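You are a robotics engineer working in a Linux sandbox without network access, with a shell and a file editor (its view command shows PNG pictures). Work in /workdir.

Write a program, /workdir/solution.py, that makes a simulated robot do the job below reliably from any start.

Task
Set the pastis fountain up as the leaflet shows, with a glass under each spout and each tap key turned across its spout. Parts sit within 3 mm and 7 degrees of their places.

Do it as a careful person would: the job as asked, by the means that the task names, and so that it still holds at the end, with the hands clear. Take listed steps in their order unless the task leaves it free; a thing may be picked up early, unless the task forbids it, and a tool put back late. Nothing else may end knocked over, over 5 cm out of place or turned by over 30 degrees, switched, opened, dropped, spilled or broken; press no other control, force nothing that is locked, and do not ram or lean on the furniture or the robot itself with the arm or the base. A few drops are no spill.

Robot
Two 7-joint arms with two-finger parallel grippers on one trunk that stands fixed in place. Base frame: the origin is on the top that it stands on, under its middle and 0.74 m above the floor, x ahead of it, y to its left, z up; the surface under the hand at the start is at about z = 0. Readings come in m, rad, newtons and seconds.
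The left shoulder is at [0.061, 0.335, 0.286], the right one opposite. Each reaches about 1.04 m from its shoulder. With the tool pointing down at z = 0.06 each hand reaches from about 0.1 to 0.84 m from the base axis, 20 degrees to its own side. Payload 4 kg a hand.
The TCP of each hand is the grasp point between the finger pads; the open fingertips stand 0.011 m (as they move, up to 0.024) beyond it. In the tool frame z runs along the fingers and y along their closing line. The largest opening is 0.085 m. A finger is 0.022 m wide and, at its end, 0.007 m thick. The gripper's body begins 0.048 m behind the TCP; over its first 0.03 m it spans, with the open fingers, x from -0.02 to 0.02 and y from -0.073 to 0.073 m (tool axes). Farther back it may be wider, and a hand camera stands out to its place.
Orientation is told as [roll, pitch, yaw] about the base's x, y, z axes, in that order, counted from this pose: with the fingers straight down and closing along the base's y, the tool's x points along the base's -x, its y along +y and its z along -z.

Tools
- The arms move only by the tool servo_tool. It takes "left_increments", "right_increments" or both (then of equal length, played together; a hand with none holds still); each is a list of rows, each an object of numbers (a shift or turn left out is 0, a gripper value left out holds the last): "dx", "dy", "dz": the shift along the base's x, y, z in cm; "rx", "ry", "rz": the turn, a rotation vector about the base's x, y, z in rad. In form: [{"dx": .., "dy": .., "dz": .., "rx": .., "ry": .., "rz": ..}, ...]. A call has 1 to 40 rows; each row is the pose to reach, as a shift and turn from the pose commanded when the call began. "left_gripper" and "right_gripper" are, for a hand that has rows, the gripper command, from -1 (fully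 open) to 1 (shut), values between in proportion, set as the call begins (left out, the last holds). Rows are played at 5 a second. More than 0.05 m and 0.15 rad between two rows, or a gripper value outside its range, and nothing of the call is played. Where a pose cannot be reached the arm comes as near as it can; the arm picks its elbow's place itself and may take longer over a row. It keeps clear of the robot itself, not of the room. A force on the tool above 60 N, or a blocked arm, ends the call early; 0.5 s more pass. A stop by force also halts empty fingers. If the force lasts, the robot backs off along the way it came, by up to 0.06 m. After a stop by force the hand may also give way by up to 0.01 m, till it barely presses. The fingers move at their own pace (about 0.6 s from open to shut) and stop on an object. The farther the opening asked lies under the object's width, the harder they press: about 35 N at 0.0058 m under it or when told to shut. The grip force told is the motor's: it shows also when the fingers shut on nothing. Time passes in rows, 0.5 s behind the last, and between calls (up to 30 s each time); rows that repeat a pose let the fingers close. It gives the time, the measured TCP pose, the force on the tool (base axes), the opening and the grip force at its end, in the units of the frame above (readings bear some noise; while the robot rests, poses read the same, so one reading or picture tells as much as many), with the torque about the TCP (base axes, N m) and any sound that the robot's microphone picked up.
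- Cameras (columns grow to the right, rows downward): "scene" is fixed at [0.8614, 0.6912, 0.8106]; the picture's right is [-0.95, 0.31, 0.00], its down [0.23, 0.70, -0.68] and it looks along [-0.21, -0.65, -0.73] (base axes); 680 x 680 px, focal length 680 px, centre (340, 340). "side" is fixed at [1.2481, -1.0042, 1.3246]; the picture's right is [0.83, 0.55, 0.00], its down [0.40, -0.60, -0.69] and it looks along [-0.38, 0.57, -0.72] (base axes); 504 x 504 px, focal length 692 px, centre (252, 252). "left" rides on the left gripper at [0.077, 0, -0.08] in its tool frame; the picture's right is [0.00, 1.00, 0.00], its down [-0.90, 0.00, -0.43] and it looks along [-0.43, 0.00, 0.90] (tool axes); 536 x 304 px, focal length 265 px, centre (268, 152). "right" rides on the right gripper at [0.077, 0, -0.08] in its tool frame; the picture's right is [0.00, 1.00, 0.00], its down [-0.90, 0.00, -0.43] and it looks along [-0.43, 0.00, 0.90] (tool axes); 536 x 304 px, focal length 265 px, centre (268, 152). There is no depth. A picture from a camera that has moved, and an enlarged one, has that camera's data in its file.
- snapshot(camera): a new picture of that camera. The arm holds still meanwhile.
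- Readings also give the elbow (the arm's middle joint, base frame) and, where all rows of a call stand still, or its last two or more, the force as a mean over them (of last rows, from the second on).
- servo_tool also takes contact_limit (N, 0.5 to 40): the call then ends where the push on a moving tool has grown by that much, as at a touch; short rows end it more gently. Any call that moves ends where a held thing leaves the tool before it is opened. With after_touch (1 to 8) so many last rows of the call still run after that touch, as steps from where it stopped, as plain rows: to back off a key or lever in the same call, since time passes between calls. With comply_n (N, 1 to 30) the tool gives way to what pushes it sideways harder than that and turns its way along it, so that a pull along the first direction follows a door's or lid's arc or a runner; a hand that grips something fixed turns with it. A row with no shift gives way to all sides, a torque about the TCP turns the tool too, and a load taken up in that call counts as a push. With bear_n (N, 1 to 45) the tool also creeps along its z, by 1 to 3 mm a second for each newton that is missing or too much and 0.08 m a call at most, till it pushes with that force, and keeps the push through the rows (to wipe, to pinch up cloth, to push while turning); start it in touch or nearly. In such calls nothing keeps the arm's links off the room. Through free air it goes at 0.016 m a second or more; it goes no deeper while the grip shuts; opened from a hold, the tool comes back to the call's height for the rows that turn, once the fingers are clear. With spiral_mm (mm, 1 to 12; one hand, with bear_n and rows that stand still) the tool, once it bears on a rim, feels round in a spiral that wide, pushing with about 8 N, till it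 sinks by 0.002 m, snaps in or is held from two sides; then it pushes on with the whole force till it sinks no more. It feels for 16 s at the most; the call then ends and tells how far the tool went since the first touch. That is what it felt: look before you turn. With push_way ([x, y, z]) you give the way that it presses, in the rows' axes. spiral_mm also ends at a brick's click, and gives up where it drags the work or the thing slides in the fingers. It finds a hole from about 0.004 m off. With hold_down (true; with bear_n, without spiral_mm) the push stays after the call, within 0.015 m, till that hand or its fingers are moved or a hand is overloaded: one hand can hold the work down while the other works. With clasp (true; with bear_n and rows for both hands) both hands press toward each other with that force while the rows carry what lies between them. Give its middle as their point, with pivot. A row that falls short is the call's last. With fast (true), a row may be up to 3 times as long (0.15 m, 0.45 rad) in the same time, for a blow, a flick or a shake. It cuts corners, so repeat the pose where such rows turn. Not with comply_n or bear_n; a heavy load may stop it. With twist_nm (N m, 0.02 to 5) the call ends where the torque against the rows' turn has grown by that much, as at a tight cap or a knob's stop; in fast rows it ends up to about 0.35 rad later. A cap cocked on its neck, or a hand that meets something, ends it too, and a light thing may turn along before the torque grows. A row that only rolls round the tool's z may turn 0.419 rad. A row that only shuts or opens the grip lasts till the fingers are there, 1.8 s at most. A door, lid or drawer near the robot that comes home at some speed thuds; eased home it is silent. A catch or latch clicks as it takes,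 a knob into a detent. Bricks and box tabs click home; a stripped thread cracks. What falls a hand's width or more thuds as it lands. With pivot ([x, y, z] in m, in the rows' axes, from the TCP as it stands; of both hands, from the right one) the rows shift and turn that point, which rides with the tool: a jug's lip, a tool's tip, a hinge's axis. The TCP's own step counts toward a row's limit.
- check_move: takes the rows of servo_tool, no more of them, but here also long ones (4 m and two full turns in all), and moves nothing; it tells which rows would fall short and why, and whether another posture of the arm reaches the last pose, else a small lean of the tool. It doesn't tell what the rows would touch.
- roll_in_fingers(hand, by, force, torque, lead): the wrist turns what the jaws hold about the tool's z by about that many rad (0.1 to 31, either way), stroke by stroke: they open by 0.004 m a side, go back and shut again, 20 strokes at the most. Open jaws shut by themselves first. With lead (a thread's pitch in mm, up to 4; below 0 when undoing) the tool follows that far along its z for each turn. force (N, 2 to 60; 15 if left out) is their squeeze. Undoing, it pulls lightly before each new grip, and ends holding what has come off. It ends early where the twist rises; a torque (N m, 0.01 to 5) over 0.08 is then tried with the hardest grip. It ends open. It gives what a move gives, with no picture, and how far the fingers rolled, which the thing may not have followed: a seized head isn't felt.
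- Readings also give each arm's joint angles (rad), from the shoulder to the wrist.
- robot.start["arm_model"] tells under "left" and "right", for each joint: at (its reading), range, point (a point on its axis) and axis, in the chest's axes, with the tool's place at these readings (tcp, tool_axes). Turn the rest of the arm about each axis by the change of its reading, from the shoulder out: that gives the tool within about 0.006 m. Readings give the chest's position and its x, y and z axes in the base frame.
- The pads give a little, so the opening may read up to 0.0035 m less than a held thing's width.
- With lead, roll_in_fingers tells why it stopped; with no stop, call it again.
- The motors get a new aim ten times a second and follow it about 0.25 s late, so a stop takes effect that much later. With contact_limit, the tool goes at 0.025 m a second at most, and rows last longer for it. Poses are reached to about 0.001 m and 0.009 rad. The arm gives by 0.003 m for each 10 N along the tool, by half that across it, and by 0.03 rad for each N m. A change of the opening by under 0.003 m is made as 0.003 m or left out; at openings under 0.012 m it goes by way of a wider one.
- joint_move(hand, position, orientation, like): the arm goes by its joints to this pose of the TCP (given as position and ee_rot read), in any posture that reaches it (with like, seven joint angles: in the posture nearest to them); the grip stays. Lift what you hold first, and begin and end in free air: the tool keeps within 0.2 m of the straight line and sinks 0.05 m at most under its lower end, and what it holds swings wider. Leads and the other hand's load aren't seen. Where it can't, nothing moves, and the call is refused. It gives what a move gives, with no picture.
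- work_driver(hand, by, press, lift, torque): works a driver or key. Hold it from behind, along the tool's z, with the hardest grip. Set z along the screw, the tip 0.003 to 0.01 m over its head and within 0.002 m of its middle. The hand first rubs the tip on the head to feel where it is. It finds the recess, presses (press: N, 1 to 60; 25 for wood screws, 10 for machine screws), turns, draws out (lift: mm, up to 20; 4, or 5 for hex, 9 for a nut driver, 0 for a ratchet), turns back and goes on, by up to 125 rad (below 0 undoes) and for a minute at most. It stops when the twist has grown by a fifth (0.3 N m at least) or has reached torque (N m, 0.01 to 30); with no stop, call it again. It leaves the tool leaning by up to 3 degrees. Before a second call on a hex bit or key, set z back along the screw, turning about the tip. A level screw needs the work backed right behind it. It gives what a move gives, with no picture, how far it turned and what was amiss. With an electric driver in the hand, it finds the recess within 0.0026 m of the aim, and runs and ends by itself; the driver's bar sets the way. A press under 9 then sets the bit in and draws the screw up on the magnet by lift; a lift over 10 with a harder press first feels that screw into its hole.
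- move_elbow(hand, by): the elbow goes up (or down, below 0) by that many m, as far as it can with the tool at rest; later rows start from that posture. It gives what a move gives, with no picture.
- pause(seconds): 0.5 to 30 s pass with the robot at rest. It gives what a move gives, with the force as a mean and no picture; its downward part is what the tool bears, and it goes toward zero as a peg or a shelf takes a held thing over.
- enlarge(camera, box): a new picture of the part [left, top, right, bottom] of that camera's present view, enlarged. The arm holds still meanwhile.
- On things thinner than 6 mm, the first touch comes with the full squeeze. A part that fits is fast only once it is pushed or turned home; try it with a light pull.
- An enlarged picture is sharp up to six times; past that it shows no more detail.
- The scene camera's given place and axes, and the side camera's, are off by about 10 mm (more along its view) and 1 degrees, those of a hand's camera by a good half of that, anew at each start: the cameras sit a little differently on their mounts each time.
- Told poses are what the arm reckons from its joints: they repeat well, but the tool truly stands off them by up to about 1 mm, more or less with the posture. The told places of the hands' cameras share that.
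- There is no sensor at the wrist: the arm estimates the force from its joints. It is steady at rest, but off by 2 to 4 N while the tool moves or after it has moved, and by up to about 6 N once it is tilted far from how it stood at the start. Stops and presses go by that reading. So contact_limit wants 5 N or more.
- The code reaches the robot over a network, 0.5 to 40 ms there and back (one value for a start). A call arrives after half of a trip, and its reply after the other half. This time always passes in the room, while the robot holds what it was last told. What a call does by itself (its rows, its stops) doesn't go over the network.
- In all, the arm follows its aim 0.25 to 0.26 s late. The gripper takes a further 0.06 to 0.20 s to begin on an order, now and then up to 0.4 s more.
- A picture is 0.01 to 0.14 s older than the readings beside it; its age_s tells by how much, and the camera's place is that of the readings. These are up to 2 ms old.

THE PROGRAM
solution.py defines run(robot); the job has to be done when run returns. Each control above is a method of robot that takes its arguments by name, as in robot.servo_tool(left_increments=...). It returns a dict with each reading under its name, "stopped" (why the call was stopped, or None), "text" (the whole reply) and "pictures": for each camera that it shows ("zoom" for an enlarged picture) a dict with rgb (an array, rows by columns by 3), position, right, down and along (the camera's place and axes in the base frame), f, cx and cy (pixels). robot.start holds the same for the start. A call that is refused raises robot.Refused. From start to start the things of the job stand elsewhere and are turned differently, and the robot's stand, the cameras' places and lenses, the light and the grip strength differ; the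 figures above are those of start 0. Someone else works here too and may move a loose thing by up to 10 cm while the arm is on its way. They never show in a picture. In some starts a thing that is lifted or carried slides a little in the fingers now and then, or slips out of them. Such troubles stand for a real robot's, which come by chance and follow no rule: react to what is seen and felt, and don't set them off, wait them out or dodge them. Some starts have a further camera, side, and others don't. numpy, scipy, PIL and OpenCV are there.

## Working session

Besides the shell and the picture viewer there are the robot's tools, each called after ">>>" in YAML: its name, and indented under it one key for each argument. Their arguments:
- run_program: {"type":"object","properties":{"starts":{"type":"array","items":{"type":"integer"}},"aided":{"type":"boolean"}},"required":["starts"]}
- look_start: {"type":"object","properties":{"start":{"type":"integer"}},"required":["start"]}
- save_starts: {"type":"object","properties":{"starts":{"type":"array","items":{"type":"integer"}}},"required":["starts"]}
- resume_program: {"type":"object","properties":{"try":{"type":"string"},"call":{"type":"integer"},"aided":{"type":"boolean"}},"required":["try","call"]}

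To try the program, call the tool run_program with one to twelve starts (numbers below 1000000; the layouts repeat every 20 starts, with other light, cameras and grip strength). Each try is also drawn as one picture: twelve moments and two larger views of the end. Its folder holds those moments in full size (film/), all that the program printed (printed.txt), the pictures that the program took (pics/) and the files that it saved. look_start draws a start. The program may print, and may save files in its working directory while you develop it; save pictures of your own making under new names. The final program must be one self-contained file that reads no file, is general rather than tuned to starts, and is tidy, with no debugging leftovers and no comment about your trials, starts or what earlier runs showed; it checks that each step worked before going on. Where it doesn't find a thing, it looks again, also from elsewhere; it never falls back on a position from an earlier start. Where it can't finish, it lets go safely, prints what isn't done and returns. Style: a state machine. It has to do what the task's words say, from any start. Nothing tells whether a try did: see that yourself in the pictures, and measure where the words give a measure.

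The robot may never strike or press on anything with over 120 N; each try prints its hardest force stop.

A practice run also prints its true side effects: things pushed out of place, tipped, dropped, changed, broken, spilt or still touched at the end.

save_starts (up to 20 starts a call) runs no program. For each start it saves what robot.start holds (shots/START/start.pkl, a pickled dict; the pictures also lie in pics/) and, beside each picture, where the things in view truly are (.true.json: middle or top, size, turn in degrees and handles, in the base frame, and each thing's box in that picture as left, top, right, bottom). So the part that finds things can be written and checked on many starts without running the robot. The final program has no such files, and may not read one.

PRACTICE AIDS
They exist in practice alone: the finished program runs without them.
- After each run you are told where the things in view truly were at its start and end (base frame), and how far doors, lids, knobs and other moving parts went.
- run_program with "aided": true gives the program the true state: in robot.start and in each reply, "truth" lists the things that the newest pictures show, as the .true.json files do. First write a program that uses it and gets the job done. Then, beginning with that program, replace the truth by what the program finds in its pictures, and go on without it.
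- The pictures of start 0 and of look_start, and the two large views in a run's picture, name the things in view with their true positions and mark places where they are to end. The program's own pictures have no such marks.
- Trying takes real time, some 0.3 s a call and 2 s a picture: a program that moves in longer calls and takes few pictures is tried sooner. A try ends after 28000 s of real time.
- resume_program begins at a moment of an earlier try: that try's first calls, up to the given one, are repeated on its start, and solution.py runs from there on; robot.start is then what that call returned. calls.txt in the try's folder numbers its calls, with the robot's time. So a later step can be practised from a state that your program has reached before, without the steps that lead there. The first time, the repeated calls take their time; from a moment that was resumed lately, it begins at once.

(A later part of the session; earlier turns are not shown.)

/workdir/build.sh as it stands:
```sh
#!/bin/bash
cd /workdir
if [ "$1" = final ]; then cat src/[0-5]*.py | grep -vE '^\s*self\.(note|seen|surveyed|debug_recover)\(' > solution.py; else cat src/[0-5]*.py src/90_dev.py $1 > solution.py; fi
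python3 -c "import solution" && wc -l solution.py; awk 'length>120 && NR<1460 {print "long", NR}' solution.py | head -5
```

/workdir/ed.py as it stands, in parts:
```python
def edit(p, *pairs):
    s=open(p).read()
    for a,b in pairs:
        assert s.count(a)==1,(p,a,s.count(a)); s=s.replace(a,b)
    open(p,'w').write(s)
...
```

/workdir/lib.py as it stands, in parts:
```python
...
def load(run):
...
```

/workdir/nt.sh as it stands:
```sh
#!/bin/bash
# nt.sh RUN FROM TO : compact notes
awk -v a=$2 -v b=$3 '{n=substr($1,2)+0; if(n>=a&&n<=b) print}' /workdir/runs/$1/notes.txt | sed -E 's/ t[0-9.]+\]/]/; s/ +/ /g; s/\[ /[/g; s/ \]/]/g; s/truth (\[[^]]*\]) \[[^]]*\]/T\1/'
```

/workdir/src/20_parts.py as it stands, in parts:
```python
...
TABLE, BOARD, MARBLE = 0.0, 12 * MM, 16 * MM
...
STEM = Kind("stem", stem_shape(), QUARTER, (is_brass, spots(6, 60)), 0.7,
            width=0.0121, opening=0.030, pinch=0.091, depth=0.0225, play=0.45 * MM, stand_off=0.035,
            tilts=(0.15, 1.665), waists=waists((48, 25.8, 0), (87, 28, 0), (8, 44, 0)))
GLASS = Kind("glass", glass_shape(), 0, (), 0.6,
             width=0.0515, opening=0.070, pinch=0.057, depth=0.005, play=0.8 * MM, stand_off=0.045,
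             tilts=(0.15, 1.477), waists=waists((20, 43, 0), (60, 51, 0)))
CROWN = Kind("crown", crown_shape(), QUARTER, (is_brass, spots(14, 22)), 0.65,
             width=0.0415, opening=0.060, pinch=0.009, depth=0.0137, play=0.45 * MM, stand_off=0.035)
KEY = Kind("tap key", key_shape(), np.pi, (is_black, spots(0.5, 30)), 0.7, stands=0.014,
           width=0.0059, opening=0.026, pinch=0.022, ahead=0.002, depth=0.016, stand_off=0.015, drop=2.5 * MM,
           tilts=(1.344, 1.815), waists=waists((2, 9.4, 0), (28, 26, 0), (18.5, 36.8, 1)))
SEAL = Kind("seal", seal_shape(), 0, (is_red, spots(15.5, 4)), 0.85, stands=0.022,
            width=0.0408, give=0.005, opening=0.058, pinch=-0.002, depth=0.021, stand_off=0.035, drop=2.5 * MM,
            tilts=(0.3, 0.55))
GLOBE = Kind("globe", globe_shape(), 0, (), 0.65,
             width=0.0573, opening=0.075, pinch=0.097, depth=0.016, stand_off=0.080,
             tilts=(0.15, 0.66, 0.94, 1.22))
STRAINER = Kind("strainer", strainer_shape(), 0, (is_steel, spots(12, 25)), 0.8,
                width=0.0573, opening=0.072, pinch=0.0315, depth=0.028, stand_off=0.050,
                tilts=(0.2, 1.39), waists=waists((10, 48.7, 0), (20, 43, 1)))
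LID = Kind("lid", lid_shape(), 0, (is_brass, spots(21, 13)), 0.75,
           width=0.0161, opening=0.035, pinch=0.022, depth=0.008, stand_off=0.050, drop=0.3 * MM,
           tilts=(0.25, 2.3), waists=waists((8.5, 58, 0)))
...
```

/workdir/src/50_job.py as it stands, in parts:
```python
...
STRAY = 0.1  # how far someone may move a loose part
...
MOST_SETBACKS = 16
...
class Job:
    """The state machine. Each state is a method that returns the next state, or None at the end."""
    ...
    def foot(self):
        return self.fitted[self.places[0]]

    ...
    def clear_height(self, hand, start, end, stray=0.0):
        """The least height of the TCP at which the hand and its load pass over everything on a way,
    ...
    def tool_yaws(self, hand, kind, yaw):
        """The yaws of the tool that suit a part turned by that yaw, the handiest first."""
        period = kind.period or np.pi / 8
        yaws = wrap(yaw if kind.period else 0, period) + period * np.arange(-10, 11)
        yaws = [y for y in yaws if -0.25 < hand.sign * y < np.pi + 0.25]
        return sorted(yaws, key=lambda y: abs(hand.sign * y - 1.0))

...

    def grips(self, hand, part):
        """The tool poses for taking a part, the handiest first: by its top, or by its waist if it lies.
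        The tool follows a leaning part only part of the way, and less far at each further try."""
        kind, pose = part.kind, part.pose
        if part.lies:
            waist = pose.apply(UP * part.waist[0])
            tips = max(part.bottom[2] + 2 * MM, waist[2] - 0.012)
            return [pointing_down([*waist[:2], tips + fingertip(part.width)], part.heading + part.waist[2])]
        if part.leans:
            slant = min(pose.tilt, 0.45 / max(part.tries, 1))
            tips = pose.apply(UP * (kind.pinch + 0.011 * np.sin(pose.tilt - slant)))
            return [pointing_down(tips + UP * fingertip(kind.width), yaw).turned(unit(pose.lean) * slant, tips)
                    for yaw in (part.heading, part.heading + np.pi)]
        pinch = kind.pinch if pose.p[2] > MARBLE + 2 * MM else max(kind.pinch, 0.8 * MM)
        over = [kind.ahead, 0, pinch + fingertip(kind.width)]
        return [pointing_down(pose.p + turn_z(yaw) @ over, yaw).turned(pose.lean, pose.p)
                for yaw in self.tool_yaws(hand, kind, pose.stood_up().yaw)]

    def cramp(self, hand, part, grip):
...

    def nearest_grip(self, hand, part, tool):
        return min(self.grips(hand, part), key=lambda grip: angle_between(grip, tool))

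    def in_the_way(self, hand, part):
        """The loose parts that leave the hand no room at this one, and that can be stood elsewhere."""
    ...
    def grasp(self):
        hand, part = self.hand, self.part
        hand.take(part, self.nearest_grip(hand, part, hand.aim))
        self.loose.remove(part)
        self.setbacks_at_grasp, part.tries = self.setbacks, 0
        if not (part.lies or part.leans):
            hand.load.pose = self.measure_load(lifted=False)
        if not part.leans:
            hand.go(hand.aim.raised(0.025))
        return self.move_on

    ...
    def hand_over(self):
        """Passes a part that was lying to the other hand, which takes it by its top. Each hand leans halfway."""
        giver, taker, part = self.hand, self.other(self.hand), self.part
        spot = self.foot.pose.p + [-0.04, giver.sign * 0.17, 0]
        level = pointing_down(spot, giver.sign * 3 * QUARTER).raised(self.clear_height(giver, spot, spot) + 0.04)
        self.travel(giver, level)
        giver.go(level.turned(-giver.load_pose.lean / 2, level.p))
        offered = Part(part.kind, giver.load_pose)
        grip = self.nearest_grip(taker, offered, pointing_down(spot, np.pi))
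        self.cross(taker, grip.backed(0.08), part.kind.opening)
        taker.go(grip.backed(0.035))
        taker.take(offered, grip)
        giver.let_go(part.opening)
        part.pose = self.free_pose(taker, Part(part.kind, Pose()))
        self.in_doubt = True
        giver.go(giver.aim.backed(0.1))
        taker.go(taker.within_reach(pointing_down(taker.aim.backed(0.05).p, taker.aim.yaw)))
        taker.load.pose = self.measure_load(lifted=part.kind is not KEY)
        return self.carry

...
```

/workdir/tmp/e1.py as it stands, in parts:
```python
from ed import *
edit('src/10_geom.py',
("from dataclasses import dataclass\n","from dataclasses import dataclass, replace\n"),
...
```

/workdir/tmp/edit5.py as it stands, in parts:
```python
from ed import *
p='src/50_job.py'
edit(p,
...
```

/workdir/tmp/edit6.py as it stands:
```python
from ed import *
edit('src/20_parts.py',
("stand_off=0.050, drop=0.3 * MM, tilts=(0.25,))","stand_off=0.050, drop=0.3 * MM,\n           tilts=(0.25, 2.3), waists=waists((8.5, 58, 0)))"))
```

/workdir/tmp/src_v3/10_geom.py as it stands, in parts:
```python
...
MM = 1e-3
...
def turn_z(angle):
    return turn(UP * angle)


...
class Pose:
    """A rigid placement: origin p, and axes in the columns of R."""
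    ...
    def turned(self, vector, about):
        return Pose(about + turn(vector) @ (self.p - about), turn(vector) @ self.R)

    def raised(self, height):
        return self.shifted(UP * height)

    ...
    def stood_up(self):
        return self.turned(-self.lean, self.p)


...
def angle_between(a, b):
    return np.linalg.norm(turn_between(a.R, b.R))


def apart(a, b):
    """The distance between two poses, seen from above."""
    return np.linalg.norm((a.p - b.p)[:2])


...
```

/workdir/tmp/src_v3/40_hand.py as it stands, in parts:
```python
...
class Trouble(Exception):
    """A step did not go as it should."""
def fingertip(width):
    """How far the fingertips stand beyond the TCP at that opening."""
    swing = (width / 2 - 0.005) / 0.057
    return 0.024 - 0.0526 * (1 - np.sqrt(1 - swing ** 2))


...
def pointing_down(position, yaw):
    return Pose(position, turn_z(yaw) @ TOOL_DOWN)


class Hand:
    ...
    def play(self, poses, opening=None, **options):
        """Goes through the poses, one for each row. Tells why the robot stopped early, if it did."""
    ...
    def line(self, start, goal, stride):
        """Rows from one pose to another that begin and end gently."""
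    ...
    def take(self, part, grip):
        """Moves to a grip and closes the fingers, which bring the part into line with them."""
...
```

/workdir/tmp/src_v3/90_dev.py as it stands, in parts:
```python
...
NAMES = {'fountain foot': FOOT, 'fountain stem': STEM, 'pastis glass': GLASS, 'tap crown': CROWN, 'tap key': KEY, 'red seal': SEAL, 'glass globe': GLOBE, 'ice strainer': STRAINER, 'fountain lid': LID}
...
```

```bash
cd /workdir; cat > tmp/edit7.py <<'E'
from ed import *
p='src/50_job.py'
edit(p,
('''    def grips(self, hand, part):
''','''    def top_grips(self, hand, part):
        """The tool poses for taking a part by its top and along its axis, the handiest first."""
        kind, pose = part.kind, part.pose
        pinch = kind.pinch if pose.p[2] > MARBLE + 2 * MM else max(kind.pinch, 0.8 * MM)
        over = [kind.ahead, 0, pinch + fingertip(kind.width)]
        return [pointing_down(pose.p + turn_z(yaw) @ over, yaw).turned(pose.lean, pose.p)
                for yaw in self.tool_yaws(hand, kind, pose.stood_up().yaw)]

    def grips(self, hand, part):
'''),
('''                    for yaw in (part.heading, part.heading + np.pi)]
        pinch = kind.pinch if pose.p[2] > MARBLE + 2 * MM else max(kind.pinch, 0.8 * MM)
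        over = [kind.ahead, 0, pinch + fingertip(kind.width)]
        return [pointing_down(pose.p + turn_z(yaw) @ over, yaw).turned(pose.lean, pose.p)
                for yaw in self.tool_yaws(hand, kind, pose.stood_up().yaw)]
''','''                    for yaw in (part.heading, part.heading + np.pi)]
        return self.top_grips(hand, part)
'''),
('''    def nearest_grip(self, hand, part, tool):
        return min(self.grips(hand, part), key=lambda grip: angle_between(grip, tool))

''',''),
("        hand.take(part, self.nearest_grip(hand, part, hand.aim))","        hand.take(part, most_like(hand.aim, self.grips(hand, part)))"),
("        grip = self.nearest_grip(taker, offered, pointing_down(spot, np.pi))","        grip = most_like(pointing_down(spot, np.pi), self.top_grips(taker, offered))"))
edit('src/10_geom.py',
('''def apart(a, b):''','''def most_like(pose, poses):
    """Of these poses, the one that is turned least from a pose."""
    return min(poses, key=lambda other: angle_between(other, pose))


def apart(a, b):'''))
E
python3 tmp/edit7.py; grep -n nearest_grip src/*.py; ./build.sh tmp/99_resume.py; cat tmp/95_lean.py tmp/96_flat.py | head -60; grep -lE "load (glass|strainer).* t[0-9]{2}\." runs/0[23]*/notes.txt
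```

```text
1709 solution.py

# dev: tips the globe over and leans the seal on its peg, to practise the recovery
BUDGET = 500
TODO = [SEAL, GLOBE, GLOBE]
_choose = Job.choose
def choose(s):
    rng = np.random.default_rng(int(abs(s.foot.pose.p[0]) * 1e6) + s.robot.n)
    for kind in (SEAL, GLOBE):
        s.place = next(p for p in s.places if p.kind is kind)
        if s.missing(kind): return s.hunt
        s.part = next(p for p in s.loose if p.kind is kind)
        if s.part.leans: return s.approach
    if not TODO: return s.finish
    kind = TODO.pop(0); part = s.part = next(p for p in s.loose if p.kind is kind)
    s.approach(); s.grasp(); hand = s.hand
    a = rng.uniform(0, 2 * np.pi); way = np.array([np.cos(a), np.sin(a), 0])
    if kind is SEAL:
        hand.go(hand.aim.shifted(way * rng.uniform(0.012, 0.025)))
    else:
        if way[0] > 0.3: way[0] *= -1
        hand.go(hand.aim.turned(np.cross(UP, way) * 0.55, hand.load_pose.p).raised(-0.01))
    print('TIP', kind.name, s.robot.n)
    hand.set_fingers(0.085)
choose.__name__ = 'choose'
Job.choose = choose
Job.open_places = lambda s: []
Job.inspect = lambda s: s.choose
_pb = Job.put_back
def put_back(s):
    hand = s.hand
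    state = _pb(s); s.seen('put', s.part.kind, s.part.pose, hand.look_around(), 0); print('PUT', s.robot.n)
    return state
put_back.__name__ = 'put_back'
Job.put_back = put_back

# dev: stem, crown, then a seal that leans on its peg, then the globe after being tipped over
BUDGET = 600
_leaflet = leaflet
def leaflet(): return [p for p in _leaflet() if p.kind not in (GLASS, KEY, STRAINER, LID)]
_missing = Job.missing
def missing(s, kind):
    if kind in (GLASS, KEY, STRAINER, LID): return sum(p.kind is kind for p in s.parts()) < (4 if kind in (GLASS, KEY) else 1)
    return _missing(s, kind)
Job.missing = missing
TODO = [SEAL, GLOBE]
_carry = Job.carry
def carry(s):
    hand, kind = s.hand, s.part.kind
    if kind in TODO:
        TODO.remove(kind)
        rng = np.random.default_rng(int(abs(s.foot.pose.p[0]) * 1e6) + s.robot.n)
        a = rng.uniform(0, 2 * np.pi); way = np.array([np.cos(a), np.sin(a), 0])
        if kind is SEAL:
            hand.go(hand.aim.shifted(way * rng.uniform(0.012, 0.025)))
        else:
            way = unit(np.array([way[0] * 0.4, 1, 0]))
            hand.go(hand.aim.turned(np.cross(UP, way) * 0.55, hand.load_pose.p).raised(-0.01))
        print('TIP', kind.name, s.robot.n)
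        hand.set_fingers(0.085)
    return _carry(s)
runs/037_start111/notes.txt
```

>>> resume_program:
  try: "039_start122"
  call: 453

```text
start 122: the program ran to its end; ended at 1680 s after 230 calls; force stops 0; side effects: fountain lid on the floor; picture: runs/042_start122/film.png
truly, at the start (base frame, m): fountain foot middle [0.575, 0.05, 0.021], turned 90.0 degrees; fountain stem middle [0.693, -0.154, 0.063], turned 89.0 degrees; pastis glass middle [0.449, 0.428, 0.049], turned 87.0 degrees; pastis glass middle [0.691, -0.332, 0.049], turned 89.0 degrees; pastis glass middle [0.692, -0.242, 0.049], turned 89.0 degrees; pastis glass middle [0.539, 0.423, 0.049], turned 87.0 degrees; tap crown middle [0.55, -0.19, 0.035], turned 89.0 degrees; tap key middle [0.659, 0.422, 0.033], turned 87.0 degrees; tap key middle [0.608, -0.326, 0.033], turned 89.0 degrees; tap key middle [0.548, -0.325, 0.033], turned 89.0 degrees; tap key middle [0.626, 0.363, 0.033], turned 87.0 degrees; red seal middle [0.478, -0.314, 0.025], turned 89.0 degrees; glass globe middle [0.467, 0.292, 0.067], turned 87.0 degrees; ice strainer middle [0.577, 0.251, 0.033], turned 87.0 degrees; fountain lid middle [0.657, 0.291, 0.03], turned 87.0 degrees; fountain leaflet middle [0.282, -0.124, 0.133], turned 94.0 degrees
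truly, at the end (base frame, m): fountain foot middle [0.575, 0.05, 0.021], turned 90.0 degrees; fountain stem middle [0.575, 0.05, 0.071], turned 90.0 degrees; pastis glass middle [0.632, 0.106, 0.053], turned 47.0 degrees; pastis glass middle [0.519, -0.006, 0.053], turned 89.0 degrees; pastis glass middle [0.632, -0.007, 0.053], turned 90.0 degrees; pastis glass middle [0.519, 0.106, 0.053], turned 110.0 degrees; tap crown middle [0.575, 0.05, 0.131], turned 90.0 degrees; tap key middle [0.533, 0.092, 0.135], turned 45.0 degrees; tap key middle [0.617, 0.008, 0.135], turned 45.0 degrees; tap key middle [0.533, 0.008, 0.135], turned 136.0 degrees; tap key middle [0.617, 0.093, 0.135], turned 135.0 degrees; glass globe middle [0.575, 0.05, 0.193], turned 87.0 degrees; ice strainer middle [0.575, 0.05, 0.241], turned 84.0 degrees; fountain lid middle [0.858, -0.255, -0.723], turned -32.0 degrees; dark fountain parts board middle [0.549, 0.333, 0.015], turned 87.0 degrees; pale fountain parts board middle [0.589, -0.241, 0.015], turned 89.0 degrees
   |19| heard: thud
   |19| stopped in row 5 (left hand): the held thing left the tool; the commanded pose is now the measured one
hand_over: the lid has left the fingers
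   at call 19
hunt: the lid is not found
   at call 52
hunt: the lid is not found
   at call 119
hunt: the lid is not found
   at call 177
hunt: the lid is not found
   at call 227
Not done: lid
```

```bash
cd /workdir; ./nt.sh 042_start122 0 22 | cut -c1-170; python3 - <<'E'
import pickle,numpy as np
np.set_printoptions(precision=4,suppress=True,linewidth=200)
for n,name,r in pickle.load(open('/workdir/runs/042_start122/trace.pkl','rb'))[10:20]:
    print(n,name,r.get('t'),np.array(r['left_position']),np.array(r['left_ee_rot']),r['left_width'],r['left_grasp_force'],np.array(r['left_wrist_force']),np.array(r['right_position']))
E
ls runs/042_start122/pics | grep png | head; grep -E "load (glass|strainer).* t[0-9]{2}\." runs/037_start111/notes.txt
```

```text
[8] study lid 0.99 [0.7061 0.2054 0.0277] 136.7 t132.3
[10] approach lid lid True
[11] examine lid 1.09 [0.706 0.2054 0.0277] 136.3 t132.3
[14] examine lid 1.15 [0.7063 0.2051 0.0277] 136.9 t132.3
[19] recover at [0.7017 0.2005 0.1292] 0.0544 0.1
501_zoom.png
503_zoom.png
505_zoom.png
507_zoom.png
511_zoom.png
514_zoom.png
524_zoom.png
526_zoom.png
529_zoom.png
531_zoom.png
[210 t410.3] load glass 1.05 [ 0.5351 -0.0846  0.1586] -179.4 t16.7 moved [-0.33  0.5   1.05] [-0.1  0.4 -0. ]Traceback (most recent call last):
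  File "<stdin>", line 4, in <module>
KeyError: 'left_position'
```

```bash
cd /workdir; python3 - <<'E'
import pickle,numpy as np
np.set_printoptions(precision=4,suppress=True,linewidth=200)
for run in ('041','042'):
  try: T=pickle.load(open(f'/workdir/runs/{run}_start122/trace.pkl','rb'))
  except Exception as e: print(e); continue
  for n,name,r in T[12:22]:
    if 'left_position' in r: print(n,name,r.get('t'),np.array(r['left_position']),np.array(r['left_ee_rot']),r['left_width'],r['left_grasp_force'],np.array(r['left_wrist_force']))
E
cat tmp/slips.py | head -30
```

```text
13 servo_tool 803.7 [0.7008 0.2008 0.0758] [-0.002  0.002 -2.35 ] 0.0724 0.1 [ 0.  -0.7  0.1]
15 servo_tool 807.9 [0.7019 0.2009 0.03  ] [-0.001  0.002 -2.323] 0.0724 0.1 [ 0.4 -0.8  0.5]
16 servo_tool 809.3 [0.7025 0.2008 0.0318] [-0.001  0.002 -2.323] 0.0575 18.0 [-1.3  0.7  3.4]
17 servo_tool 810.2 [0.7025 0.2008 0.0318] [-0.001  0.002 -2.323] 0.0575 18.2 [-1.3  0.8  3.7]
18 servo_tool 811.4 [0.7024 0.2007 0.0543] [ 0.     0.003 -2.323] 0.0575 18.4 [-0.1 -0.3 -2. ]
19 servo_tool 815.9 [0.5339 0.2207 0.2692] [ 0.002  0.    -1.569] 0.0571 17.5 [ 1.9 -0.7 -1.8]
20 servo_tool 819.5 [0.5341 0.2209 0.2692] [ 0.009 -1.161 -1.58 ] 0.0571 18.0 [ 1.3 -2.5  1.3]
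13 servo_tool 795.3 [0.7016 0.201  0.0746] [ 0.002 -0.002 -2.36 ] 0.0724 0.1 [ 0.7 -0.7  0.2]
15 servo_tool 799.3 [0.702  0.2005 0.0291] [ 0.002 -0.002 -2.351] 0.0724 0.1 [-0.3 -1.4  0.1]
16 servo_tool 800.4 [0.7033 0.2005 0.0317] [-0.002  0.002 -2.346] 0.0575 18.3 [ 2.4 -0.4  2. ]
17 servo_tool 801.4 [0.7032 0.2005 0.0317] [-0.002  0.002 -2.346] 0.0575 18.4 [ 2.3 -0.3  2.2]
18 servo_tool 802.5 [0.702  0.201  0.0538] [-0.002  0.    -2.346] 0.0575 17.7 [-0.4 -0.7 -2. ]
19 servo_tool 804.0 [0.7017 0.2005 0.1292] [-0.002  0.    -2.346] 0.0544 0.1 [ 0.7 -1.1 -1.4]
20 servo_tool 805.1 [0.7019 0.2006 0.1295] [-0.002  0.    -2.346] 0.0724 0.0 [ 0.9 -1.1 -1.5]
21 servo_tool 806.3 [0.7017 0.2007 0.1691] [-0.002  0.    -2.346] 0.0724 0.1 [ 0.6 -0.6 -0.5]
22 servo_tool 811.6 [0.6833 0.1907 0.2735] [-0.003 -0.002  2.164] 0.0853 0.0 [ 0.6 -1.4 -1.8]
import pickle, numpy as np, glob, os, sys, re
for d in sorted(sum((glob.glob('runs/'+a) for a in sys.argv[1:]),[])):
    if not os.path.exists(d+'/trace.pkl'): continue
    txt=open(d+'/printed.txt').read()
    if 'DROP' in txt: continue
    T={n:r for n,_,r in pickle.load(open(d+'/trace.pkl','rb')) if 'left_position' in r}
    for m in re.finditer(r'the ([a-z ]+) has left the fingers\n(?:   at call |\[)(\d+)',txt):
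        n=int(m[2]); ks=[k for k in T if k<=n]
        s=max(('left','right'),key=lambda s:max(T[k][s+'_grasp_force'] for k in ks[-3:]))
        g=ks[-2]
        while T[ks[ks.index(g)-1]][s+'_grasp_force']>2: g=ks[ks.index(g)-1]
        dp=np.subtract(T[ks[-1]][s+'_position'],T[g][s+'_position'])
        after=[k for k in T if k>n][:3]; word=m[1].split()[-1]
        tr=[o for o in T[after[-1]].get('truth') or [] if word in o['name'] and np.linalg.norm(np.subtract(o['centre'],T[ks[-1]][s+'_position'])[:2])<0.09]
        print(d[5:],m[1],'rise %.0f aside %.0f'%(dp[2]*1e3,np.hypot(*dp[:2])*1e3),'dt %.1f'%(T[ks[-1]]['t']-T[g]['t']),[(np.round((np.subtract(o['centre'],T[g][s+'_position'])[:2])*1e3).tolist(),o['centre'][2],o.get('tilt')) for o in tr])
```

```bash
cd /workdir; echo "BUDGET = 90" >> tmp/99_resume.py; ./build.sh tmp/99_resume.py
```

```text
1710 solution.py
```

>>> resume_program:
  try: "039_start122"
  call: 453

```text
start 122: the program ran to its end; ended at 824 s after 24 calls; force stops 0; side effects: fountain lid is still touched; picture: runs/043_start122/film.png
truly, at the start (base frame, m): fountain foot middle [0.575, 0.05, 0.021], turned 90.0 degrees; fountain stem middle [0.693, -0.154, 0.063], turned 89.0 degrees; pastis glass middle [0.449, 0.428, 0.049], turned 87.0 degrees; pastis glass middle [0.691, -0.332, 0.049], turned 89.0 degrees; pastis glass middle [0.692, -0.242, 0.049], turned 89.0 degrees; pastis glass middle [0.539, 0.423, 0.049], turned 87.0 degrees; tap crown middle [0.55, -0.19, 0.035], turned 89.0 degrees; tap key middle [0.659, 0.422, 0.033], turned 87.0 degrees; tap key middle [0.608, -0.326, 0.033], turned 89.0 degrees; tap key middle [0.548, -0.325, 0.033], turned 89.0 degrees; tap key middle [0.626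, 0.363, 0.033], turned 87.0 degrees; red seal middle [0.478, -0.314, 0.025], turned 89.0 degrees; glass globe middle [0.467, 0.292, 0.067], turned 87.0 degrees; ice strainer middle [0.577, 0.251, 0.033], turned 87.0 degrees; fountain lid middle [0.657, 0.291, 0.03], turned 87.0 degrees; fountain leaflet middle [0.282, -0.124, 0.133], turned 94.0 degrees
truly, at the end (base frame, m): fountain foot middle [0.575, 0.05, 0.021], turned 90.0 degrees; fountain stem middle [0.575, 0.05, 0.071], turned 90.0 degrees; pastis glass middle [0.632, 0.106, 0.053], turned 47.0 degrees; pastis glass middle [0.519, -0.006, 0.053], turned 89.0 degrees; pastis glass middle [0.632, -0.007, 0.053], turned 90.0 degrees; pastis glass middle [0.519, 0.106, 0.053], turned 110.0 degrees; tap crown middle [0.575, 0.05, 0.131], turned 90.0 degrees; tap key middle [0.533, 0.092, 0.135], turned 45.0 degrees; tap key middle [0.617, 0.008, 0.135], turned 45.0 degrees; tap key middle [0.533, 0.008, 0.135], turned 136.0 degrees; tap key middle [0.617, 0.093, 0.135], turned 135.0 degrees; glass globe middle [0.575, 0.05, 0.193], turned 87.0 degrees; ice strainer middle [0.575, 0.05, 0.241], turned 84.0 degrees; fountain lid middle [0.535, 0.205, 0.269], turned -168.0 degrees; dark fountain parts board middle [0.549, 0.333, 0.015], turned 87.0 degrees; fountain leaflet middle [0.282, -0.124, 0.133], turned 94.0 degrees
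Traceback (most recent call last):
  File "solution.py", line 1707, in run
    try: job.run()
         ~~~~~~~^^
  File "solution.py", line 1042, in run
    state = state()
  File "solution.py", line 1446, in hand_over
    taker.take(offered, grip)
    ~~~~~~~~~~^^^^^^^^^^^^^^^
  File "solution.py", line 954, in take
    self.set_fingers(part.width - under)
                     ^^^^^^^^^^
  File "solution.py", line 479, in width
    return self.waist[1] if self.lies else self.kind.width
           ~~~~~~~~~~^^^
IndexError: tuple index out of range
```

```bash
cd /workdir; python3 - <<'E'
from ed import *
edit('src/20_parts.py',("return self.waist[1] if self.lies else self.kind.width","return self.waist[1] if self.waist and self.lies else self.kind.width"))
E
./build.sh tmp/99_resume.py
```

```text
1710 solution.py
```

>>> resume_program:
  try: "039_start122"
  call: 453

```text
start 122: the program ran to its end; ended at 891 s after 61 calls; force stops 0; side effects: none; picture: runs/044_start122/film.png
truly, at the start (base frame, m): fountain foot middle [0.575, 0.05, 0.021], turned 90.0 degrees; fountain stem middle [0.693, -0.154, 0.063], turned 89.0 degrees; pastis glass middle [0.449, 0.428, 0.049], turned 87.0 degrees; pastis glass middle [0.691, -0.332, 0.049], turned 89.0 degrees; pastis glass middle [0.692, -0.242, 0.049], turned 89.0 degrees; pastis glass middle [0.539, 0.423, 0.049], turned 87.0 degrees; tap crown middle [0.55, -0.19, 0.035], turned 89.0 degrees; tap key middle [0.659, 0.422, 0.033], turned 87.0 degrees; tap key middle [0.608, -0.326, 0.033], turned 89.0 degrees; tap key middle [0.548, -0.325, 0.033], turned 89.0 degrees; tap key middle [0.626, 0.363, 0.033], turned 87.0 degrees; red seal middle [0.478, -0.314, 0.025], turned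 89.0 degrees; glass globe middle [0.467, 0.292, 0.067], turned 87.0 degrees; ice strainer middle [0.577, 0.251, 0.033], turned 87.0 degrees; fountain lid middle [0.657, 0.291, 0.03], turned 87.0 degrees; fountain leaflet middle [0.282, -0.124, 0.133], turned 94.0 degrees
truly, at the end (base frame, m): fountain foot middle [0.575, 0.05, 0.021], turned 90.0 degrees; fountain stem middle [0.575, 0.05, 0.071], turned 90.0 degrees; pastis glass middle [0.632, 0.106, 0.053], turned 47.0 degrees; pastis glass middle [0.519, -0.006, 0.053], turned 89.0 degrees; pastis glass middle [0.632, -0.007, 0.053], turned 90.0 degrees; pastis glass middle [0.519, 0.106, 0.053], turned 110.0 degrees; tap crown middle [0.575, 0.05, 0.131], turned 90.0 degrees; tap key middle [0.533, 0.092, 0.135], turned 45.0 degrees; tap key middle [0.617, 0.008, 0.135], turned 45.0 degrees; tap key middle [0.533, 0.008, 0.135], turned 136.0 degrees; tap key middle [0.617, 0.093, 0.135], turned 135.0 degrees; red seal middle [0.575, 0.05, 0.136], turned 85.0 degrees; glass globe middle [0.575, 0.05, 0.193], turned 87.0 degrees; ice strainer middle [0.575, 0.05, 0.241], turned 84.0 degrees; fountain lid middle [0.575, 0.05, 0.271], turned -43.0 degrees; dark fountain parts board middle [0.549, 0.333, 0.015], turned 87.0 degrees
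The fountain is set up.
```

```bash
cd /workdir; ./nt.sh 044_start122 0 40 | cut -c1-150; python3 tmp/slips.py '0[0-3]*' 2>&1 | cut -c1-110 | tail -50
```

```text
[8] study lid 0.99 [0.7062 0.2053 0.0275] 136.7 t132.3
[10] approach lid lid True
[11] examine lid 1.1 [0.706 0.2054 0.0275] 136.3 t132.3
[14] examine lid 1.14 [0.7063 0.2051 0.0275] 136.8 t132.3
[30] load lid 0.95 [0.5225 0.1213 0.2526] -1.2 t0.7 moved [-0.02 0.66 -1.79] [0.4 0.2 -0.]
[36] sight strainer 0.98 [0.5755 0.05 0.2198] 0.4 t0.0 moved [1.43 -0.23 -0.02] [0. 0. -0.]
[38] load lid 1.1 [0.5752 0.0495 0.2769] 111.5 t4.1 moved [0.04 -0.95 1.28] [-3.8 1.5 -0.]
[40] load lid 1.11 [0.5747 0.0502 0.2627] 111.5 t0.6 moved [-0.06 0.22 0.13] [0.7 0. 0.]
009_start8 crown rise 108 aside 1 dt 3.4 [([-2.0, -2.0], 0.035, 0)]
009_start8 strainer rise 185 aside 1 dt 4.2 [([-17.0, -3.0], 0.033, 0)]
010_start17 strainer rise 108 aside 1 dt 3.6 [([-8.0, 4.0], 0.033, 0)]
010_start7 glass rise 25 aside 0 dt 2.1 [([1.0, -1.0], 0.049, 0)]
011_start20 glass rise 25 aside 0 dt 2.0 [([-88.0, 6.0], 0.049, 0), ([0.0, 2.0], 0.049, 0)]
011_start21 tap key rise 26 aside 0 dt 2.1 [([60.0, 0.0], 0.033, 0), ([-0.0, 2.0], 0.033, 0)]
011_start8 tap key rise 107 aside 1 dt 3.6 [([28.0, 58.0], 0.033, 0), ([48.0, 26.0], 0.019, 104)]
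012_start21 lid rise 219 aside 10 dt 4.6 [([-7.0, -9.0], 0.03, 0)]
012_start27 stem rise 51 aside 213 dt 5.7 [([-129.0, 166.0], 0.07, 8)]
018_start43 tap key rise 139 aside 89 dt 5.1 [([9.0, -68.0], 0.019, 104)]
018_start43 tap key rise 25 aside 0 dt 2.3 [([0.0, -7.0], 0.019, 104)]
018_start43 tap key rise 25 aside 1 dt 2.3 [([1.0, -7.0], 0.019, 104)]
024_start0 seal rise 24 aside 16 dt 4.4 [([-1.0, -17.0], 0.024, 29)]
024_start0 globe rise -2 aside 62 dt 5.6 [([-39.0, -48.0], 0.063, 54)]
024_start3 seal rise 25 aside 23 dt 4.3 [([1.0, -24.0], 0.022, 23)]
024_start4 seal rise 24 aside 20 dt 4.5 [([-21.0, 3.0], 0.022, 28)]
024_start4 globe rise -1 aside 61 dt 5.4 []
026_start0 seal rise 25 aside 16 dt 4.2 [([-15.0, 5.0], 0.024, 29)]
026_start0 seal rise 21 aside 2 dt 2.3 [([-2.0, -1.0], 0.015, 0)]
026_start3 seal rise 25 aside 24 dt 4.5 [([23.0, 6.0], 0.023, 23)]
026_start3 seal rise 22 aside 0 dt 5.9 [([0.0, -1.0], 0.015, 0)]
026_start4 seal rise 25 aside 25 dt 4.3 [([-24.0, 13.0], 0.02, 25)]
026_start4 seal rise 20 aside 2 dt 0.9 [([-2.0, -1.0], 0.015, 0)]
026_start9 seal rise 24 aside 14 dt 6.2 [([-13.0, 7.0], 0.024, 31)]
026_start9 seal rise 19 aside 1 dt 1.1 [([0.0, 0.0], 0.015, 0)]
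026_start9 seal rise 21 aside 1 dt 2.3 [([-1.0, 0.0], 0.015, 0)]
027_start0 seal rise 25 aside 16 dt 4.2 [([-12.0, -4.0], 0.025, 30)]
027_start0 globe rise -1 aside 61 dt 5.6 [([-18.0, -62.0], 0.063, 54)]
027_start3 seal rise 25 aside 22 dt 4.3 [([2.0, 22.0], 0.023, 25)]
027_start3 seal rise 24 aside 1 dt 4.4 [([-1.0, -0.0], 0.015, 0)]
027_start3 globe rise -2 aside 61 dt 5.5 []
027_start4 seal rise 25 aside 25 dt 4.7 [([-20.0, -3.0], 0.022, 28)]
027_start4 globe rise -2 aside 61 dt 5.3 [([7.0, 66.0], 0.062, 54)]
027_start9 seal rise 25 aside 19 dt 4.3 [([-15.0, -13.0], 0.023, 28)]
027_start9 globe rise -3 aside 61 dt 5.5 [([7.0, 57.0], 0.062, 53)]
028_start3 seal rise 25 aside 17 dt 4.2 [([11.0, 15.0], 0.024, 27)]
028_start3 globe rise -2 aside 60 dt 5.5 [([8.0, 17.0], 0.067, 0)]
028_start4 seal rise 25 aside 21 dt 4.3 [([-22.0, -2.0], 0.022, 28)]
028_start4 globe rise -2 aside 61 dt 5.5 [([44.0, 53.0], 0.063, 54)]
028_start9 seal rise 25 aside 24 dt 4.7 [([-29.0, 2.0], 0.019, 25)]
028_start9 globe rise -2 aside 62 dt 5.7 [([-8.0, 55.0], 0.062, 54)]
035_start98 glass rise 94 aside 7 dt 3.6 [([-2.0, -3.0], 0.049, 0)]
035_start98 crown rise 130 aside 3 dt 3.9 [([-12.0, 5.0], 0.035, 0)]
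037_start111 glass rise 99 aside 40 dt 4.1 []
039_start119 globe rise 25 aside 0 dt 2.4 []
039_start121 tap key rise 25 aside 1 dt 2.3 []
039_start121 tap key rise 96 aside 1 dt 3.5 []
039_start122 tap key rise 25 aside 0 dt 2.3 []
039_start122 lid rise 269 aside 20 dt 5.4 []
```

```bash
cd /workdir; cat > tmp/90_high.py <<'E'

# dev: lets parts fall far along their way, on the move, to practise the recovery
BUDGET = 1100; MOST_SETBACKS = 22
_carry = Job.carry
DROPS = {STEM: 1, GLASS: 0, CROWN: 1, KEY: 0, SEAL: 1, GLOBE: 0, STRAINER: 3, LID: 3}
def carry(s):
    hand, kind = s.hand, s.hand.load.kind
    rng = np.random.default_rng(int(abs(s.foot.pose.p[0]) * 1e6) + s.robot.n + 5)
    if DROPS.get(kind) and hand.aim.p[2] < 0.16 and apart(hand.aim, s.foot.pose) > 0.15:
        DROPS[kind] -= 1
        seat = s.seat(s.place); length = rng.uniform(0.12, 0.28); origin = hand.aim.p
        top = hand.aim.raised(s.clear_height(hand, hand.aim.p, seat.p, STRAY) - hand.aim.p[2])
        poses = hand.line(hand.aim, top, 0.025) + hand.line(top, Pose([*seat.p[:2], top.p[2]], top.R), 0.025)
        run_ = np.cumsum([np.linalg.norm(b.p - a.p) for a, b in zip([hand.aim] + poses, poses)])
        k = min(int(np.searchsorted(run_, length)), len(poses) - 3)
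        hand.play(poses[:k - 1]); load, hand.load = hand.load, None
        hand.play(poses[k - 1:k + 1] + poses[k:k + 1] * 12, kind.opening)
        s.robot.snapshot(camera='scene')
        t = [(np.round((t['centre'] - origin) * 100).astype(int).tolist(), t['tilt']) for t in s.robot.truth or [] if NAMES.get(t['name']) is kind]
        print('DROP', kind.name, s.robot.n, np.round((hand.aim.p - origin) * 100), t)
        hand.load = load
        raise Trouble('dropped')
    return _carry(s)
carry.__name__ = 'carry'
Job.carry = carry
_run = run
def run(robot):
    import contextlib
    with contextlib.redirect_stdout(io.StringIO()) as out: _run(robot)
    open('all.txt', 'w').write(out.getvalue())
    print('\n'.join(l for l in out.getvalue().split('\n') if not l.startswith(('  ', 'carry: dropped'))))
E
./build.sh tmp/90_high.py
```

```text
1720 solution.py
```

>>> run_program:
  starts: [123,124,125,126]
  aided: true

```text
start 123: the program ran to its end; ended at 1147 s after 598 calls; force stops 0; side effects: fountain crown was dropped, not set down; fountain strainer was dropped, not set down; fountain lid was dropped, not set down; picture: runs/045_start123/film.png
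truly, at the start (base frame, m): fountain foot middle [0.577, 0.043, 0.021], turned 86.0 degrees; fountain stem middle [0.69, -0.145, 0.063], turned 90.0 degrees; pastis glass middle [0.444, 0.437, 0.049], turned 90.0 degrees; pastis glass middle [0.69, -0.323, 0.049], turned 90.0 degrees; pastis glass middle [0.69, -0.233, 0.049], turned 90.0 degrees; pastis glass middle [0.534, 0.436, 0.049], turned 90.0 degrees; tap crown middle [0.547, -0.183, 0.035], turned 90.0 degrees; tap key middle [0.654, 0.44, 0.033], turned 90.0 degrees; tap key middle [0.607, -0.318, 0.033], turned 90.0 degrees; tap key middle [0.547, -0.318, 0.033], turned 90.0 degrees; tap key middle [0.624, 0.381, 0.033], turned 90.0 degrees; red seal middle [0.477, -0.308, 0.025], turned 90.0 degrees; glass globe middle [0.469, 0.301, 0.067], turned 90.0 degrees; ice strainer middle [0.58, 0.266, 0.033], turned 90.0 degrees; fountain lid middle [0.659, 0.309, 0.03], turned 90.0 degrees; fountain leaflet middle [0.294, -0.144, 0.133], turned 98.0 degrees
truly, at the end (base frame, m): fountain foot middle [0.577, 0.043, 0.021], turned 86.0 degrees; fountain stem middle [0.577, 0.043, 0.071], turned 86.0 degrees; pastis glass middle [0.638, 0.096, 0.053], turned 90.0 degrees; pastis glass middle [0.516, -0.009, 0.053], turned 95.0 degrees; pastis glass middle [0.629, -0.017, 0.053], turned 93.0 degrees; pastis glass middle [0.524, 0.103, 0.053], turned 112.0 degrees; tap crown middle [0.577, 0.043, 0.131], turned 85.0 degrees; tap key middle [0.538, 0.089, 0.135], turned 40.0 degrees; tap key middle [0.616, -0.002, 0.135], turned 40.0 degrees; tap key middle [0.531, 0.004, 0.135], turned 131.0 degrees; tap key middle [0.623, 0.082, 0.135], turned 132.0 degrees; red seal middle [0.576, 0.044, 0.136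], turned 88.0 degrees; glass globe middle [0.577, 0.043, 0.193], turned 90.0 degrees; ice strainer middle [0.577, 0.043, 0.241], turned 90.0 degrees; fountain lid middle [0.577, 0.043, 0.271], turned 95.0 degrees; dark fountain parts board middle [0.549, 0.346, 0.015], turned 90.0 degrees
carry: the stem has left the fingers
DROP crown 202 [ 1.  7. 11.] [([1, 3, -3], 0)]
DROP seal 342 [ 0.  1. 13.] [([0, 0, -4], 0)]
DROP strainer 420 [-0. -0. 15.] [([0, 0, -5], 0)]
DROP strainer 442 [-0. -3. 23.] [([-4, 2, -5], 0)]
DROP strainer 464 [ 0. -0. 15.] [([1, 0, -5], 0)]
DROP lid 508 [-1. -4. 24.] [([-2, -3, -5], 0)]
DROP lid 530 [-1. -3. 24.] [([0, 0, -5], 0)]
DROP lid 552 [ 0.  0. 24.] [([-1, 1, -5], 0)]
The fountain is set up.

start 124: the program ran to its end; ended at 1119 s after 185 calls; force stops 0; side effects: fountain stem on the floor; picture: runs/045_start124/film.png
truly, at the start (base frame, m): fountain foot middle [0.609, 0.053, 0.021], turned 92.0 degrees; fountain stem middle [0.687, -0.153, 0.063], turned 93.0 degrees; pastis glass middle [0.449, 0.414, 0.049], turned 96.0 degrees; pastis glass middle [0.696, -0.331, 0.049], turned 93.0 degrees; pastis glass middle [0.692, -0.241, 0.049], turned 93.0 degrees; pastis glass middle [0.539, 0.424, 0.049], turned 96.0 degrees; tap crown middle [0.546, -0.198, 0.035], turned 93.0 degrees; tap key middle [0.658, 0.441, 0.033], turned 96.0 degrees; tap key middle [0.613, -0.33, 0.033], turned 93.0 degrees; tap key middle [0.553, -0.333, 0.033], turned 93.0 degrees; tap key middle [0.634, 0.379, 0.033], turned 96.0 degrees; red seal middle [0.483, -0.327, 0.025], turned 93.0 degrees; glass globe middle [0.489, 0.283, 0.067], turned 96.0 degrees; ice strainer middle [0.604, 0.26, 0.033], turned 96.0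 degrees; fountain lid middle [0.677, 0.312, 0.03], turned 96.0 degrees; pale fountain parts board middle [0.589, -0.246, 0.015], turned 93.0 degrees
truly, at the end (base frame, m): fountain foot middle [0.609, 0.053, 0.021], turned 92.0 degrees; fountain stem middle [0.959, -0.177, -0.722], turned -141.0 degrees; pastis glass middle [0.449, 0.414, 0.049], turned 96.0 degrees; pastis glass middle [0.696, -0.331, 0.049], turned 93.0 degrees; pastis glass middle [0.692, -0.241, 0.049], turned 93.0 degrees; pastis glass middle [0.539, 0.424, 0.049], turned 96.0 degrees; tap crown middle [0.546, -0.198, 0.035], turned 93.0 degrees; tap key middle [0.658, 0.441, 0.033], turned 96.0 degrees; tap key middle [0.613, -0.33, 0.033], turned 93.0 degrees; tap key middle [0.553, -0.333, 0.033], turned 93.0 degrees; tap key middle [0.634, 0.379, 0.033], turned 96.0 degrees; red seal middle [0.483, -0.327, 0.025], turned 93.0 degrees; glass globe middle [0.489, 0.283, 0.067], turned 96.0 degrees; ice strainer middle [0.604, 0.26, 0.033], turned 96.0 degrees; fountain lid middle [0.677, 0.312, 0.03], turned 96.0 degrees; dark fountain parts board middle [0.563, 0.336, 0.015], turned 96.0 degrees
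DROP stem 58 [-4. 10.  7.] [([27, -2, -87], 95)]
hunt: the stem is not found
hunt: the stem is not found
hunt: the stem is not found
hunt: the stem is not found
hunt: the stem is not found
hunt: the stem is not found
Not done: stem, glass, glass, glass, glass, crown, tap key, tap key, tap key, tap key, seal, globe, strainer, lid

start 125: the program ran to its end; ended at 1260 s after 628 calls; force stops 0; side effects: none; picture: runs/045_start125/film.png
truly, at the start (base frame, m): fountain foot middle [0.572, 0.052, 0.021], turned 97.0 degrees; fountain stem middle [0.69, -0.145, 0.063], turned 89.0 degrees; pastis glass middle [0.479, 0.442, 0.049], turned 91.0 degrees; pastis glass middle [0.687, -0.323, 0.049], turned 89.0 degrees; pastis glass middle [0.689, -0.233, 0.049], turned 89.0 degrees; pastis glass middle [0.569, 0.442, 0.049], turned 91.0 degrees; tap crown middle [0.547, -0.181, 0.035], turned 89.0 degrees; tap key middle [0.689, 0.449, 0.033], turned 91.0 degrees; tap key middle [0.604, -0.317, 0.033], turned 89.0 degrees; tap key middle [0.544, -0.316, 0.033], turned 89.0 degrees; tap key middle [0.659, 0.388, 0.033], turned 91.0 degrees; red seal middle [0.475, -0.305, 0.025], turned 89.0 degrees; glass globe middle [0.505, 0.307, 0.067], turned 91.0 degrees; ice strainer middle [0.618, 0.273, 0.033], turned 91.0 degrees; fountain lid middle [0.695, 0.318, 0.03], turned 91.0 degrees; fountain leaflet middle [0.31, -0.11, 0.133], turned 94.0 degrees
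truly, at the end (base frame, m): fountain foot middle [0.572, 0.052, 0.021], turned 97.0 degrees; fountain stem middle [0.572, 0.052, 0.071], turned 100.0 degrees; pastis glass middle [0.509, 0.101, 0.053], turned 90.0 degrees; pastis glass middle [0.523, -0.009, 0.053], turned 93.0 degrees; pastis glass middle [0.636, 0.004, 0.053], turned 89.0 degrees; pastis glass middle [0.62, 0.116, 0.053], turned 113.0 degrees; tap crown middle [0.565, 0.006, 0.039], turned 97.0 degrees; tap key middle [0.689, 0.449, 0.033], turned 91.0 degrees; tap key middle [0.604, -0.317, 0.033], turned 89.0 degrees; tap key middle [0.544, -0.316, 0.033], turned 89.0 degrees; tap key middle [0.659, 0.388, 0.033], turned 91.0 degrees; red seal middle [0.475, -0.305, 0.025], turned 89.0 degrees; glass globe middle [0.505, 0.307, 0.067], turned 91.0 degrees; ice strainer middle [0.618, 0.273, 0.033], turned 91.0 degrees; fountain lid middle [0.695, 0.318, 0.03], turned 91.0 degrees; dark fountain parts board middle [0.585, 0.353, 0.015], turned 91.0 degrees
DROP stem 61 [-8. 14.  7.] [([-2, 2, -13], 87)]
DROP crown 227 [ 2. 17. 11.] [([2, 19, -3], 0)]
descend: the hand met something on its way to the crown
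descend: the hand met something on its way to the crown
descend: the hand met something on its way to the crown
descend: the hand met something on its way to the crown
descend: the hand met something on its way to the crown
descend: the hand met something on its way to the crown
descend: the hand met something on its way to the crown
descend: the hand met something on its way to the crown
descend: the hand met something on its way to the crown
descend: the hand met something on its way to the crown
descend: the hand met something on its way to the crown
descend: the hand met something on its way to the crown
descend: the hand met something on its way to the crown
descend: the hand met something on its way to the crown
descend: the hand met something on its way to the crown
descend: the hand met something on its way to the crown
descend: the hand met something on its way to the crown
descend: the hand met something on its way to the crown
descend: the hand met something on its way to the crown
descend: the hand met something on its way to the crown
Not done: crown, tap key, tap key, tap key, tap key, seal, globe, strainer, lid

start 126: the program ran to its end; ended at 1119 s after 367 calls; force stops 0; side effects: none; picture: runs/045_start126/film.png
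truly, at the start (base frame, m): fountain foot middle [0.554, 0.041, 0.021], turned 91.0 degrees; fountain stem middle [0.691, -0.137, 0.063], turned 91.0 degrees; pastis glass middle [0.472, 0.424, 0.049], turned 86.0 degrees; pastis glass middle [0.694, -0.315, 0.049], turned 91.0 degrees; pastis glass middle [0.692, -0.225, 0.049], turned 91.0 degrees; pastis glass middle [0.562, 0.418, 0.049], turned 86.0 degrees; tap crown middle [0.549, -0.177, 0.035], turned 91.0 degrees; tap key middle [0.682, 0.415, 0.033], turned 86.0 degrees; tap key middle [0.611, -0.311, 0.033], turned 91.0 degrees; tap key middle [0.551, -0.312, 0.033], turned 91.0 degrees; tap key middle [0.648, 0.357, 0.033], turned 86.0 degrees; red seal middle [0.48, -0.303, 0.025], turned 91.0 degrees; glass globe middle [0.488, 0.287, 0.067], turned 86.0 degrees; ice strainer middle [0.598, 0.245, 0.033], turned 86.0 degrees; fountain lid middle [0.678, 0.284, 0.03], turned 86.0 degrees; fountain leaflet middle [0.303, -0.16, 0.133], turned 92.0 degrees
truly, at the end (base frame, m): fountain foot middle [0.554, 0.041, 0.021], turned 91.0 degrees; fountain stem middle [0.554, 0.04, 0.071], turned 90.0 degrees; pastis glass middle [0.497, 0.096, 0.053], turned 83.0 degrees; pastis glass middle [0.498, -0.015, 0.054], turned 91.0 degrees; pastis glass middle [0.612, -0.016, 0.053], turned 91.0 degrees; pastis glass middle [0.611, 0.098, 0.053], turned 109.0 degrees; tap crown middle [0.546, -0.089, 0.067], turned 84.0 degrees; tap key middle [0.682, 0.415, 0.033], turned 86.0 degrees; tap key middle [0.611, -0.311, 0.033], turned 91.0 degrees; tap key middle [0.551, -0.312, 0.033], turned 91.0 degrees; tap key middle [0.648, 0.357, 0.033], turned 86.0 degrees; red seal middle [0.48, -0.303, 0.025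], turned 91.0 degrees; glass globe middle [0.488, 0.287, 0.067], turned 86.0 degrees; ice strainer middle [0.598, 0.245, 0.033], turned 86.0 degrees; fountain lid middle [0.678, 0.284, 0.03], turned 86.0 degrees; dark fountain parts board middle [0.571, 0.327, 0.015], turned 86.0 degrees
DROP stem 57 [-10.  13.   7.] [([0, 3, -13], 87)]
DROP crown 225 [ 0. 13. 11.] [([0, 9, 0], 43)]
hunt: the crown is not found
hunt: the crown is not found
hunt: the crown is not found
hunt: the crown is not found
hunt: the crown is not found
Not done: crown, tap key, tap key, tap key, tap key, seal, globe, strainer, lid
```

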